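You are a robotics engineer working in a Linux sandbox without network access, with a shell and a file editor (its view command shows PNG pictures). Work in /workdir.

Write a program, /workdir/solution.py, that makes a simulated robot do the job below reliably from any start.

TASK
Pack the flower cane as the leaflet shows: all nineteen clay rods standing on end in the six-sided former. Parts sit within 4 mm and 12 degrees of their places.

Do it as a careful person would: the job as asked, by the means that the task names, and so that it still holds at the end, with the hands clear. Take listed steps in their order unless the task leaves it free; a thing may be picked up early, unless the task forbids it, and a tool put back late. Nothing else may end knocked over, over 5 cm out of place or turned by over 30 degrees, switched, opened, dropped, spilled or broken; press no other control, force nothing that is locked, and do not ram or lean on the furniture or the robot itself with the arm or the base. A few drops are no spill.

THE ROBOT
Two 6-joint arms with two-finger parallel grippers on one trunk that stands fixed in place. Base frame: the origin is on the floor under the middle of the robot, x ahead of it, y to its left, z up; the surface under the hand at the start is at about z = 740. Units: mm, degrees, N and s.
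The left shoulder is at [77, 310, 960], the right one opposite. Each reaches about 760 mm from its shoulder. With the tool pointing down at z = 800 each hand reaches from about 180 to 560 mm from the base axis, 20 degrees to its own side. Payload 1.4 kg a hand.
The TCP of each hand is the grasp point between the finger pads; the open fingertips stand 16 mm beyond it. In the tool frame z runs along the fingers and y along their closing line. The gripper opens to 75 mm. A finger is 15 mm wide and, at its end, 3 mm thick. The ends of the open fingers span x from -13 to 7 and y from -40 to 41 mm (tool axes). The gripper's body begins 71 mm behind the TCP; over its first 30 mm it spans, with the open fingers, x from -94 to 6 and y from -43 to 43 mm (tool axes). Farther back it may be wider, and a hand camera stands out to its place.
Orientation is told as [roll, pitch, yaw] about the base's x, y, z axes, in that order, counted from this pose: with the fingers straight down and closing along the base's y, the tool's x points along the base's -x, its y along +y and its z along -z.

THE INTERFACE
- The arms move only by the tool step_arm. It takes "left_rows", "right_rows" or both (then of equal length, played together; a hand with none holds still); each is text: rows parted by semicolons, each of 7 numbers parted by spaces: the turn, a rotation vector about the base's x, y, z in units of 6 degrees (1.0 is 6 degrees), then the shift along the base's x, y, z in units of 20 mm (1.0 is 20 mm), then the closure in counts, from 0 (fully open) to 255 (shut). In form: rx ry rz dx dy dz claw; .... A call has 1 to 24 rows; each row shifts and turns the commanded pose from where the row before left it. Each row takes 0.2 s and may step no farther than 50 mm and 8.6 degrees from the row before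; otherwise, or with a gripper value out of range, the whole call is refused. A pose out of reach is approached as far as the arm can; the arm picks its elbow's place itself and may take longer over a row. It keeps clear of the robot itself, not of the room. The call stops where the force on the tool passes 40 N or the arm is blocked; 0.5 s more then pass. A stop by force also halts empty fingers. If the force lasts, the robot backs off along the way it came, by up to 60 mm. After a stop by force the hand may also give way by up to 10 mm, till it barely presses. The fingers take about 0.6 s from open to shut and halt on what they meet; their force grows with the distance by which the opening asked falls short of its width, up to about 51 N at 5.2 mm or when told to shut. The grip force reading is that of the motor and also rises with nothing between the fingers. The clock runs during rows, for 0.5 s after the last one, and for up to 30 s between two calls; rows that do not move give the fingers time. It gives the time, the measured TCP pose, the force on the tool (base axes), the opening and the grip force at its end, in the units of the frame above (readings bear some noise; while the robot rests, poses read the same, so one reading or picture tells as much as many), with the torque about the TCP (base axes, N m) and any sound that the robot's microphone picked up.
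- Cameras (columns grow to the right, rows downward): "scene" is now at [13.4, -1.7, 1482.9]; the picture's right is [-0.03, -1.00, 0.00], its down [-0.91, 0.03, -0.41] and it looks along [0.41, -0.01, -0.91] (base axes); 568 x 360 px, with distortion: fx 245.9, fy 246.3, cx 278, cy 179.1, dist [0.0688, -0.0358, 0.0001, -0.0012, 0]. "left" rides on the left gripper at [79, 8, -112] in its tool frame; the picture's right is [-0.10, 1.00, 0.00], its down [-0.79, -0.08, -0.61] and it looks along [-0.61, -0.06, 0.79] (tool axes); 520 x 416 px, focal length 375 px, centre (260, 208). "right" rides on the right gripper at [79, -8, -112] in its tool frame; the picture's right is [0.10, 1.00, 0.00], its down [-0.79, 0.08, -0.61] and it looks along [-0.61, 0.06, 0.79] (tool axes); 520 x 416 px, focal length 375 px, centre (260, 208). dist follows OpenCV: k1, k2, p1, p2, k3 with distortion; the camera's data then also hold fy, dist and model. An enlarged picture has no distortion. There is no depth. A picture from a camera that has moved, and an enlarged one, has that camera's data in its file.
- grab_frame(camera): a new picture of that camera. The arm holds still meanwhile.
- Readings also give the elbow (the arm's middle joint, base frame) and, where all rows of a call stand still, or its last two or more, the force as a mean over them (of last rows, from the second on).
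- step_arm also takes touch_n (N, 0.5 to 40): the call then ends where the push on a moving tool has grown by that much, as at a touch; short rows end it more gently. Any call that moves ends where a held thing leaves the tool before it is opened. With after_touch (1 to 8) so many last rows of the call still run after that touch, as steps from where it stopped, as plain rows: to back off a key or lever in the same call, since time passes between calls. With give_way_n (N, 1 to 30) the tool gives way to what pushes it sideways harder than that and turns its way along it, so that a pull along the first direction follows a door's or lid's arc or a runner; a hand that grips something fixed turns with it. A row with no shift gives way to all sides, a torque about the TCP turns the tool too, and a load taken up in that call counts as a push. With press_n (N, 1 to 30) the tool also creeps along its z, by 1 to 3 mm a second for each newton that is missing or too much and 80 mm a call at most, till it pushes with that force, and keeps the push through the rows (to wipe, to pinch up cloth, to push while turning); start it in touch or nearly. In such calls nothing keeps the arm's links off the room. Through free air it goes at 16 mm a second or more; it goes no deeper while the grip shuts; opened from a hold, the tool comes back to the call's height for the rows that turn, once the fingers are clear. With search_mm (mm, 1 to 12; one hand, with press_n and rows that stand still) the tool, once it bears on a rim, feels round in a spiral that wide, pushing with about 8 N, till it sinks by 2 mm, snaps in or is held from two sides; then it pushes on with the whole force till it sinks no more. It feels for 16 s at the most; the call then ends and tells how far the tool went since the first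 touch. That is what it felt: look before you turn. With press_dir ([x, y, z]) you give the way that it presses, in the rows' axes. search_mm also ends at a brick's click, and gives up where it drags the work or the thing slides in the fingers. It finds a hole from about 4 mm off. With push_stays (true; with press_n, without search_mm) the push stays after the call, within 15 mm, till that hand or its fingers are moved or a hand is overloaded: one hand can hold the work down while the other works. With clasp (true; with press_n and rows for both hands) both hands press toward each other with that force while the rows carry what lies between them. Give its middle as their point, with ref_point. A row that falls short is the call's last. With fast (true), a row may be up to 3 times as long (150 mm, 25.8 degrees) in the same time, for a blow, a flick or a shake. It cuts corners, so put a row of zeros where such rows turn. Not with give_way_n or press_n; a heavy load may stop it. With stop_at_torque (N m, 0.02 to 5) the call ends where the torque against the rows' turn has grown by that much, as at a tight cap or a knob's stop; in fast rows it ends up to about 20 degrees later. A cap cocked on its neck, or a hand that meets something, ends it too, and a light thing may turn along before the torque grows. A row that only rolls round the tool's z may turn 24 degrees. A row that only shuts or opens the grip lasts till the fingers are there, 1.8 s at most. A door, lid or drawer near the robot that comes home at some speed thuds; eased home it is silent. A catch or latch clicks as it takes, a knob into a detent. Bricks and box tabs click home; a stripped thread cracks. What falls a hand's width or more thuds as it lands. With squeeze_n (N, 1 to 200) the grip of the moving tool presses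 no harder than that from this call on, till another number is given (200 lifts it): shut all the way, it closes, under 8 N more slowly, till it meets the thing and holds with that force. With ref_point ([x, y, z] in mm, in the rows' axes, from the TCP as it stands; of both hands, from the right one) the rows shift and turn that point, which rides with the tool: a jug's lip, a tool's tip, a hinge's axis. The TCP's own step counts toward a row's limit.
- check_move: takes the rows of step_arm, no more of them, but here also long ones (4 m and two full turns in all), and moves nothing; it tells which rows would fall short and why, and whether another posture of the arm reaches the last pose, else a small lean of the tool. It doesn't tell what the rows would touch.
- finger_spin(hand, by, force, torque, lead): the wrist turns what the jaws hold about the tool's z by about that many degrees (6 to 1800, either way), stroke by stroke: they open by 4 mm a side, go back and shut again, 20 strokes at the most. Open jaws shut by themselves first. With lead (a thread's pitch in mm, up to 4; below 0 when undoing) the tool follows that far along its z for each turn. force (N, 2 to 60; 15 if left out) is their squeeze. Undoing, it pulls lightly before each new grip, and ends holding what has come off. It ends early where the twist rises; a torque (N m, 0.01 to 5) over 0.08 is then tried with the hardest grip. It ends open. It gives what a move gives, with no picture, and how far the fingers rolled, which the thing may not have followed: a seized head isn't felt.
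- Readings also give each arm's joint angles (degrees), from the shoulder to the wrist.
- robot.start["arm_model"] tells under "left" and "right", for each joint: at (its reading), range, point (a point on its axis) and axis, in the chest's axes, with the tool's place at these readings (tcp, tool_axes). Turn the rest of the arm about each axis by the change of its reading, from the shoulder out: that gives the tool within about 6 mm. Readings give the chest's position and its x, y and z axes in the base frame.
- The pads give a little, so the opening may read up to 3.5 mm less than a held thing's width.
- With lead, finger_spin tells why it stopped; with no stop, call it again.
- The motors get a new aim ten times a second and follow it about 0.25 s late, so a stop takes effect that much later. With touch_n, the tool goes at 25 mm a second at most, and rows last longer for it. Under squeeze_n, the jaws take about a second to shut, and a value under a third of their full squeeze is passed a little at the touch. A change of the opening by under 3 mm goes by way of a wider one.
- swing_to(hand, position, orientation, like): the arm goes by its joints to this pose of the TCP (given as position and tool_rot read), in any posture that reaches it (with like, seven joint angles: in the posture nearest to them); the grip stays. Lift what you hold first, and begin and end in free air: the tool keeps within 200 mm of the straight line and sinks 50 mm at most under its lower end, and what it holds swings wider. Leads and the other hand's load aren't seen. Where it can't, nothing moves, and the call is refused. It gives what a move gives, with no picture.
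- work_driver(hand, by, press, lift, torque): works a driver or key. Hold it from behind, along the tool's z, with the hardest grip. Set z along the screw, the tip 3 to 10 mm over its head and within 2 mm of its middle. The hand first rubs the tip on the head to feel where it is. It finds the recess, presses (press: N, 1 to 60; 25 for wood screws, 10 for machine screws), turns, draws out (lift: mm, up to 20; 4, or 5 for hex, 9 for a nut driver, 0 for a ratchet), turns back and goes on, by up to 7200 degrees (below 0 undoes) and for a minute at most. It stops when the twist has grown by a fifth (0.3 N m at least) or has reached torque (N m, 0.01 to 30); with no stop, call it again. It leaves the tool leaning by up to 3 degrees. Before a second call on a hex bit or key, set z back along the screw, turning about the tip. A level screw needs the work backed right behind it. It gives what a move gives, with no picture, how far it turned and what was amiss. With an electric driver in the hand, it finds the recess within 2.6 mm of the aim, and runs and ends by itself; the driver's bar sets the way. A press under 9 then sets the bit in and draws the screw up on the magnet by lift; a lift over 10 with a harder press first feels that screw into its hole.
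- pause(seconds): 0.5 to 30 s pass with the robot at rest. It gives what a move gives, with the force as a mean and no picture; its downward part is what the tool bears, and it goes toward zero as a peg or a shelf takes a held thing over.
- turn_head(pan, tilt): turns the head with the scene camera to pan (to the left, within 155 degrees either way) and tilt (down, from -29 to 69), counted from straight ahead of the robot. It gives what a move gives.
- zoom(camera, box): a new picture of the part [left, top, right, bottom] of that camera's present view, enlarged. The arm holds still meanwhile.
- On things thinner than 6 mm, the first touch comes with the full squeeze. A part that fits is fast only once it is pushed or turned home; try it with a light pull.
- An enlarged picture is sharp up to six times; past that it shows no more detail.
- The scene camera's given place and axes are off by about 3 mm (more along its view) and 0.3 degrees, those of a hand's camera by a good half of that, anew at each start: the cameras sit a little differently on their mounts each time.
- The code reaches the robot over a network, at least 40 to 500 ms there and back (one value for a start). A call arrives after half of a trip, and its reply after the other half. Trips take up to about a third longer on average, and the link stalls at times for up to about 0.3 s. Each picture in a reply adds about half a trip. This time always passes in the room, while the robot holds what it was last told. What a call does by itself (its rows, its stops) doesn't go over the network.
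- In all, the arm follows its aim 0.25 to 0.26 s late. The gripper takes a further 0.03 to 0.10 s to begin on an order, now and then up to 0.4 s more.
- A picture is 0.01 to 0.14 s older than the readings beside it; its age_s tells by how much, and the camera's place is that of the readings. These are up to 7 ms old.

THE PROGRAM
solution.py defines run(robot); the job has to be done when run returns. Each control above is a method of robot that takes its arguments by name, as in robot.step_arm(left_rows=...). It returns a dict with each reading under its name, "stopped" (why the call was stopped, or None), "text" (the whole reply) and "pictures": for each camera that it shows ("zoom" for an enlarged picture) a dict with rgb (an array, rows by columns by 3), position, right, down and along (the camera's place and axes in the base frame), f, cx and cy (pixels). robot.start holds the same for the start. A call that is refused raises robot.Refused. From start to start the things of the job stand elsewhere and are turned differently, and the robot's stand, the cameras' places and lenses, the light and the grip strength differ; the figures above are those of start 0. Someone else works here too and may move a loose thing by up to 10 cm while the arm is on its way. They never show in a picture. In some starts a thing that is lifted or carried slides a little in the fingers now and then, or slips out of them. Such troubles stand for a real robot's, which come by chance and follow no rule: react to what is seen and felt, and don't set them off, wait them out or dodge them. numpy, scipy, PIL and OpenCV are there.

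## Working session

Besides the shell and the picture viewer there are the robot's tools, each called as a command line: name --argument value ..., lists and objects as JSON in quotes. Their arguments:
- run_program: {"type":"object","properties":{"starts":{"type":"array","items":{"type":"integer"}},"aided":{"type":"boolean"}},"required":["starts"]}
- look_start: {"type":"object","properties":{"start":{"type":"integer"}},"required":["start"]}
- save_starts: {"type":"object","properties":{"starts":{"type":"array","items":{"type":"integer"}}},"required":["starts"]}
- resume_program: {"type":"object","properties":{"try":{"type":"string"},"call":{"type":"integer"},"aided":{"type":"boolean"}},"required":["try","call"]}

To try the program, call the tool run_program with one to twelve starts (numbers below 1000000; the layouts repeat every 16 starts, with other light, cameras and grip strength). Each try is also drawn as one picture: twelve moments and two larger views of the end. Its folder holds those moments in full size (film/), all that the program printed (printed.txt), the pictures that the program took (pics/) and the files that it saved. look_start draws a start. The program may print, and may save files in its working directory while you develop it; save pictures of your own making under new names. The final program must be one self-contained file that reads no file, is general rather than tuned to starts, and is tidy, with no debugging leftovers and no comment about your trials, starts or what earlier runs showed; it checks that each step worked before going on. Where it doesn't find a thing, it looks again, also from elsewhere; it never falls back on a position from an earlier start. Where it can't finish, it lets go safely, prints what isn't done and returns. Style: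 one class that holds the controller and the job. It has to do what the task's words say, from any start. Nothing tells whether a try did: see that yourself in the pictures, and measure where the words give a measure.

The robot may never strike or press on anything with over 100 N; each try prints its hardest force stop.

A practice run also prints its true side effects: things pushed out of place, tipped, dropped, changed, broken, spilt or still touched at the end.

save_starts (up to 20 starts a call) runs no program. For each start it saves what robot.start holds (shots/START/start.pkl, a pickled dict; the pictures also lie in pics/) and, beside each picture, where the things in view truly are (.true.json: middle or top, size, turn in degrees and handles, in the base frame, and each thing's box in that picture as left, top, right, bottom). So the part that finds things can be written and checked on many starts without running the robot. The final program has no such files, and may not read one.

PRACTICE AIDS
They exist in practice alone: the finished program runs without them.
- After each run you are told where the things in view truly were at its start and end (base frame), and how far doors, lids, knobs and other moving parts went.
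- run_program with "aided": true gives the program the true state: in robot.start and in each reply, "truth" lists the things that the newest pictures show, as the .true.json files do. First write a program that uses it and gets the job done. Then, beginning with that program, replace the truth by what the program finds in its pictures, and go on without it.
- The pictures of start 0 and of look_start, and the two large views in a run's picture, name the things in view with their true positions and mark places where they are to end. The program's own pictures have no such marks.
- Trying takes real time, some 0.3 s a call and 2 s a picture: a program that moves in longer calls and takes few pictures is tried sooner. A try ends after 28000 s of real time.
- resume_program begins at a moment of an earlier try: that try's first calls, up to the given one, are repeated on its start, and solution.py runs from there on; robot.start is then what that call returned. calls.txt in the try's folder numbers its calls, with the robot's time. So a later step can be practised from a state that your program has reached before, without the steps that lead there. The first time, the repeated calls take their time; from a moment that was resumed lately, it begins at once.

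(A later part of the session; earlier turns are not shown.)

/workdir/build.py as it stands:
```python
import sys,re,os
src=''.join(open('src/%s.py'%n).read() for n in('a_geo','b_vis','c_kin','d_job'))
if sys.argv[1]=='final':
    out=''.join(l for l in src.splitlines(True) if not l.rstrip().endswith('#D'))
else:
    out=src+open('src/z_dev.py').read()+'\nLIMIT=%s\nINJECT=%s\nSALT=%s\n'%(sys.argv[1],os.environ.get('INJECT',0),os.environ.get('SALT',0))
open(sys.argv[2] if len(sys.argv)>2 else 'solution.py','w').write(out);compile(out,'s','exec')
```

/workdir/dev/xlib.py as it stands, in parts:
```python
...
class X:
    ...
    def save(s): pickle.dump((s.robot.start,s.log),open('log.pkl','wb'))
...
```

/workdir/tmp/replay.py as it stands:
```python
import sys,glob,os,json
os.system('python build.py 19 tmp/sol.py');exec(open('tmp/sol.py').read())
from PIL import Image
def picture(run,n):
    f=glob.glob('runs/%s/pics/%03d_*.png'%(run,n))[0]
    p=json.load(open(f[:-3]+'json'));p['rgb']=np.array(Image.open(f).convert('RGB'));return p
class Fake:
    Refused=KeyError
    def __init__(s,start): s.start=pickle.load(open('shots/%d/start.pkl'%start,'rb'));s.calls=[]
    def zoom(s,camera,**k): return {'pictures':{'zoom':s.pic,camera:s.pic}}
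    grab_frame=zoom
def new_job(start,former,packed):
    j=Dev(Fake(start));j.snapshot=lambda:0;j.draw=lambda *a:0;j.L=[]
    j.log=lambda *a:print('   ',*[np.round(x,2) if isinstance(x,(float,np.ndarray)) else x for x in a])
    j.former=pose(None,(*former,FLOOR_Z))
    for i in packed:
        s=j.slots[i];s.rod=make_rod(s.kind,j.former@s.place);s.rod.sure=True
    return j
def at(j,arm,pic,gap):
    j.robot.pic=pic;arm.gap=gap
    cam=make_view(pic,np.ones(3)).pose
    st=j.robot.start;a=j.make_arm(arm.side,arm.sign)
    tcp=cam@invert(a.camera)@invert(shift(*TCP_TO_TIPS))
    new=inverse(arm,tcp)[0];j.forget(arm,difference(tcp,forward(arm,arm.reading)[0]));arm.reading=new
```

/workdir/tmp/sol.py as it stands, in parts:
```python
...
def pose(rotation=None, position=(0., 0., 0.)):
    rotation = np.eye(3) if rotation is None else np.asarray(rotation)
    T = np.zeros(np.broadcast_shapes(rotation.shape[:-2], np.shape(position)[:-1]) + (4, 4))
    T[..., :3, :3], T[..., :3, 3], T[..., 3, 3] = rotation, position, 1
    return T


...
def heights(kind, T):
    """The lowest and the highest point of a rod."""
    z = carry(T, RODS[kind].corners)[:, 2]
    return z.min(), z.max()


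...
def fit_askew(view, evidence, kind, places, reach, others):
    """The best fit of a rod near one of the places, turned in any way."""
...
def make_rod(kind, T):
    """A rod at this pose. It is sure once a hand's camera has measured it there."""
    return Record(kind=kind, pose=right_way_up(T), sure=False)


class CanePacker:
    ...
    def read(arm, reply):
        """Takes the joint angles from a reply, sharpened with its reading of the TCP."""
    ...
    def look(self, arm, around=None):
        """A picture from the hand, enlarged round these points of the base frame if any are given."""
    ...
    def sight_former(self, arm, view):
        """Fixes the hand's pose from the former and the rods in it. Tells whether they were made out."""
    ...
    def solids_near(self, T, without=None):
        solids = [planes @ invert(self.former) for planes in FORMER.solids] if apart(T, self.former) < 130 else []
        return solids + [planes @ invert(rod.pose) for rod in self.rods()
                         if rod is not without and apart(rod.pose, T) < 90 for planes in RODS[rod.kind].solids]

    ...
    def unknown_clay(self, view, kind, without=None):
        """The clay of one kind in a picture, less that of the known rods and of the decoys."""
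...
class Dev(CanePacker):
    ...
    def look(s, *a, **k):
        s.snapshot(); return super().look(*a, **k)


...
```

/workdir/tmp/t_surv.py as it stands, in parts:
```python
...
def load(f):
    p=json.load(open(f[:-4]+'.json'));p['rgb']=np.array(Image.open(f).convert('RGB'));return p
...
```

View /workdir/tmp/a.png

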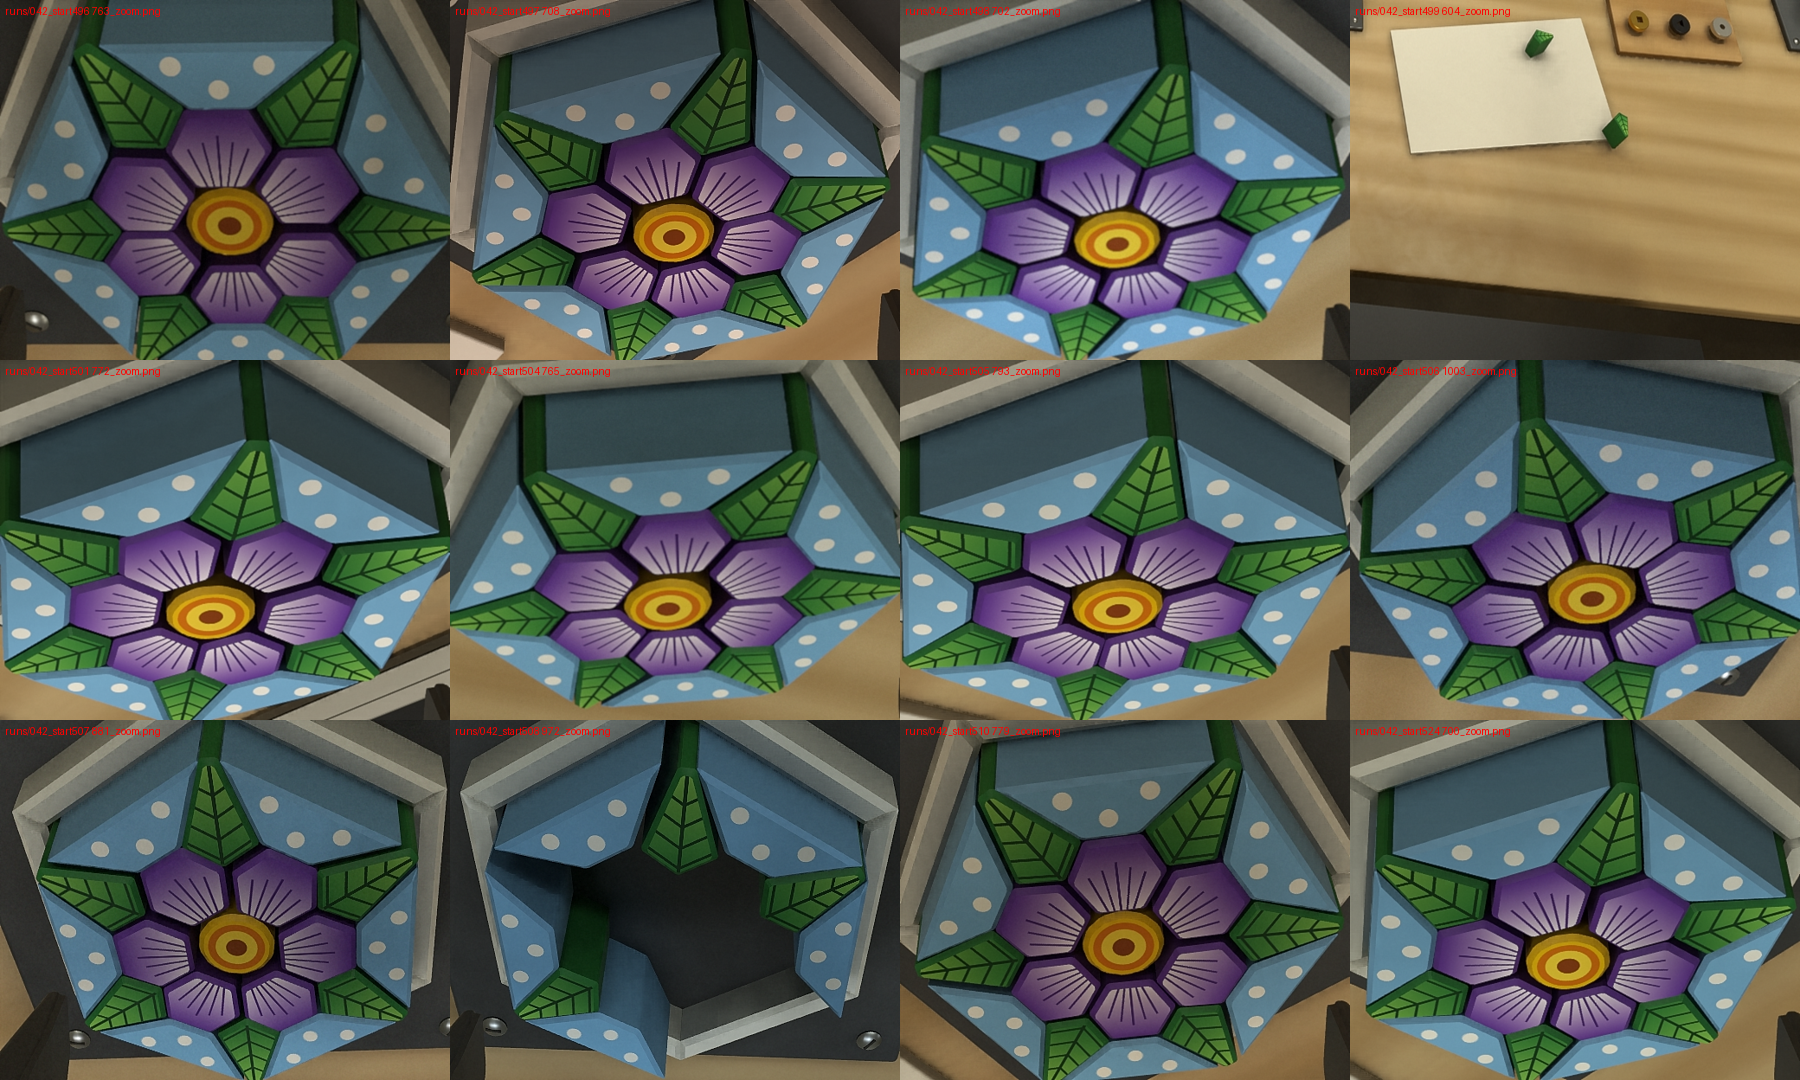

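```bash
cd /workdir; ls runs/042_start499/pics | grep png | awk -F_ '$1>=283 && $1<=420' | tr '\n' ' '; python - <<'E'
from PIL import Image, ImageDraw
import glob,os
fs=[f for f in sorted(glob.glob('runs/042_start499/pics/*.png')) if 283<=int(os.path.basename(f).split('_')[0])<=352 and 'scene' not in f]
fs=fs[:20]
W,H=400,320
im=Image.new('RGB',(W*5,H*4))
for i,f in enumerate(fs):
    p=Image.open(f).convert('RGB').resize((W,H));ImageDraw.Draw(p).text((5,5),os.path.basename(f),fill=(255,0,0));im.paste(p,((i%5)*W,(i//5)*H))
im.save('tmp/a.png')
E
```

```text
283_zoom.png 288_zoom.png 290_zoom.png 292_zoom.png 298_zoom.png 300_left.png 301_zoom.png 303_left.png 305_left.png 313_zoom.png 315_left.png 326_right.png 328_right.png 336_zoom.png 338_right.png 346_right.png 348_right.png 353_left.png 361_zoom.png 363_left.png 374_scene.png 375_zoom.png 376_zoom.png 377_zoom.png 378_zoom.png 379_zoom.png 380_zoom.png 382_scene.png 383_zoom.png 384_zoom.png 385_zoom.png 386_zoom.png 387_zoom.png 388_zoom.png 390_scene.png 391_zoom.png 392_zoom.png 393_zoom.png 394_zoom.png 395_zoom.png 396_zoom.png 398_scene.png 399_zoom.png 400_zoom.png 401_zoom.png 402_zoom.png 403_zoom.png 404_zoom.png 406_scene.png 407_zoom.png 408_zoom.png 409_zoom.png 410_zoom.png 411_zoom.png 412_zoom.png 414_scene.png 415_zoom.png 416_zoom.png 417_zoom.png 418_zoom.png 419_zoom.png 420_zoom.png 
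```

View /workdir/tmp/a.png

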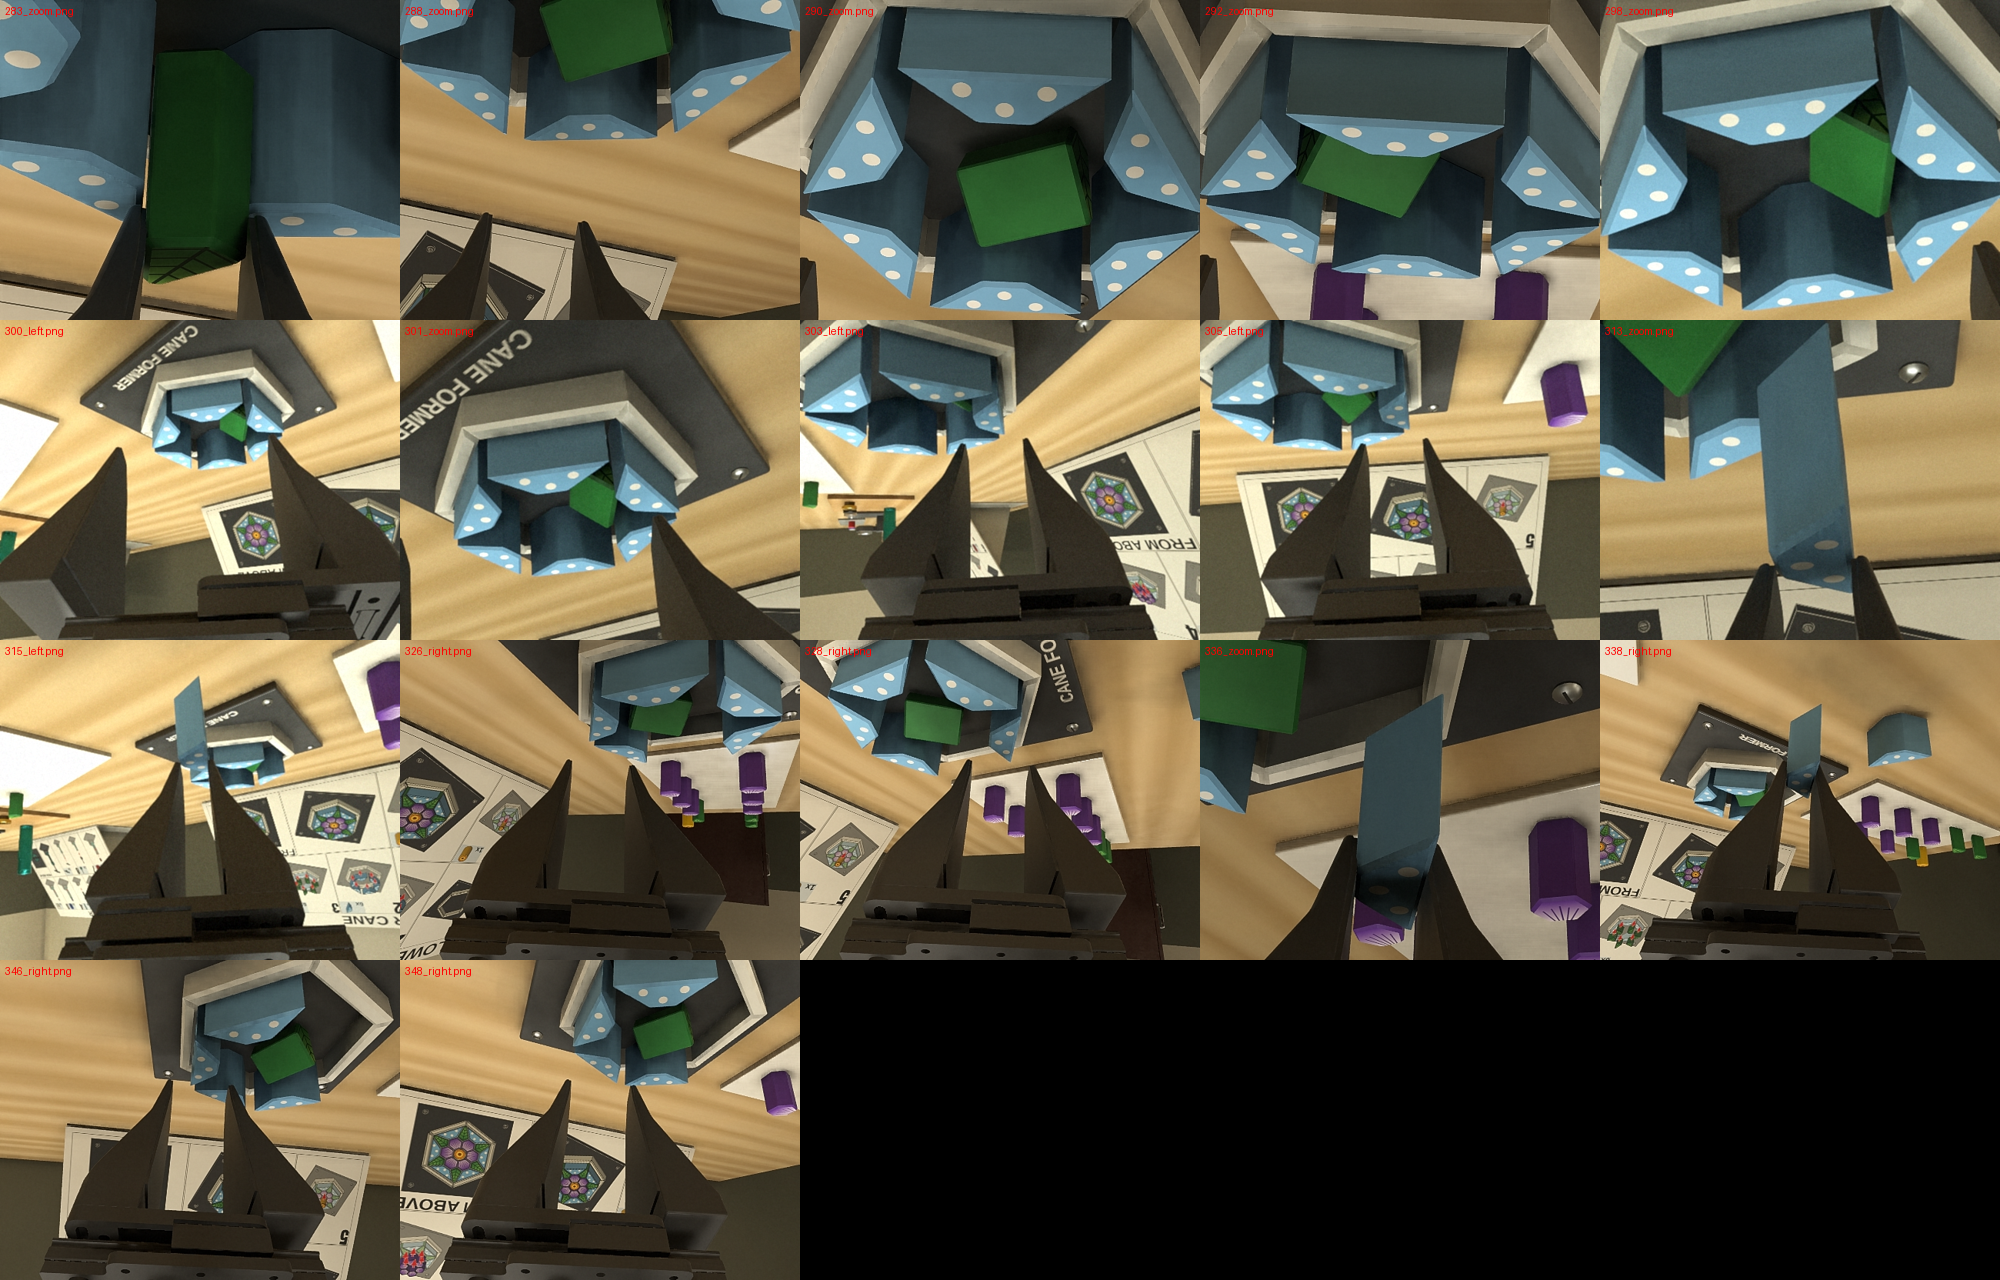

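```bash
cd /workdir; cat > tmp/t_499.py <<'E'
exec(open('tmp/replay.py').read())
R='042_start499'
def state():
    j=new_job(499,(565,-50),(0,1,5));arm=j.arms[1]
    for n,gap in ((346,30),(348,30)):
        at(j,arm,picture(R,n),gap)
        j.slots[3].rod=make_rod('filler',j.former@j.slots[3].place) if 0 else None
        j.sight_former(arm,j.look(arm))
    return j,arm
j,arm=state()
view=j.look(arm)
others=j.solids_near(j.former)
fit=fit_askew(view,j.unknown_clay(view,'leaf'),'leaf',[np.array([576.,-39,759])],16,others)
print(fit.support,fit.pose.round(2),heights('leaf',fit.pose))
pickle.dump(fit.pose,open('tmp/leaf499.pkl','wb'))
E
time python tmp/t_499.py; python -c "
import json,glob
f=sorted(glob.glob('/workdir/shots/499/pics/*scene*.true.json'))
print(f); d=json.load(open(f[0])); print(str(d)[:1500])"
```

```text
      former 2 200 0.6 303 [ 5.7  -1.64 -1.65 -0.22 -0.    0.96]
      former 2 16 0.54 262 [-0.14  1.51  0.25  0.26  0.18  0.11]
0.873015873015873 [[  0.33   0.57  -0.75 576.45]
 [  0.45   0.61   0.65 -38.41]
 [  0.83  -0.56  -0.05 758.64]
 [  0.     0.     0.     1.  ]] (np.float64(746.5189105228923), np.float64(771.4502347878948))
['/workdir/shots/499/pics/000_scene.true.json']
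{'time_s': 0.0, 'things': [{'name': 'petal rod', 'centre': [523.0, 90.0, 763.0], 'size': [19.0, 22.0, 34.0], 'yaw': -97.0, 'tilt': 0, 'foot_top_z': [746.0, 780.0], 'box': [245, 186, 252, 196]}, {'name': 'petal rod', 'centre': [522.0, 147.0, 763.0], 'size': [19.0, 22.0, 34.0], 'yaw': -100.0, 'tilt': 0, 'foot_top_z': [746.0, 780.0], 'box': [228, 187, 236, 196]}, {'name': 'petal rod', 'centre': [521.0, 204.0, 763.0], 'size': [19.0, 22.0, 34.0], 'yaw': -99.0, 'tilt': 0, 'foot_top_z': [746.0, 780.0], 'box': [211, 187, 219, 197]}, {'name': 'petal rod', 'centre': [598.0, 91.0, 763.0], 'size': [19.0, 22.0, 34.0], 'yaw': -79.0, 'tilt': 0, 'foot_top_z': [746.0, 780.0], 'box': [246, 169, 252, 179]}, {'name': 'petal rod', 'centre': [597.0, 148.0, 763.0], 'size': [19.0, 22.0, 34.0], 'yaw': -97.0, 'tilt': 0, 'foot_top_z': [746.0, 780.0], 'box': [229, 169, 237, 179]}, {'name': 'petal rod', 'centre': [596.0, 205.0, 763.0], 'size': [19.0, 22.0, 34.0], 'yaw': -92.0, 'tilt': 0, 'foot_top_z': [746.0, 780.0], 'box': [213, 170, 221, 180]}, {'name': 'leaf rod', 'centre': [519.0, 263.0, 763.0], 'size': [27.0, 18.0, 34.0], 'yaw': -100.0, 'tilt': 0, 'foot_top_z': [746.0, 780.0], 'box': [192, 188, 203, 197]}, {'name': 'leaf rod', 'centre': [595.0, 264.0, 763.0], 'size': [27.0, 18.0, 34.0], 'yaw': -91.0, 'tilt': 0, 'foot_top_z': [746.0, 780.0], 'box': [196, 171, 205, 180]}, {'name': 'leaf rod', 'centre': [518.0, 322.0, 763.0], 'size': [27.0, 18.0, 34.0], 'yaw': -101.0, 'tilt': 0, 'foot_top_z': [746.0, 7
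real	0m5.506s
user	0m5.631s
sys	0m0.487s
```

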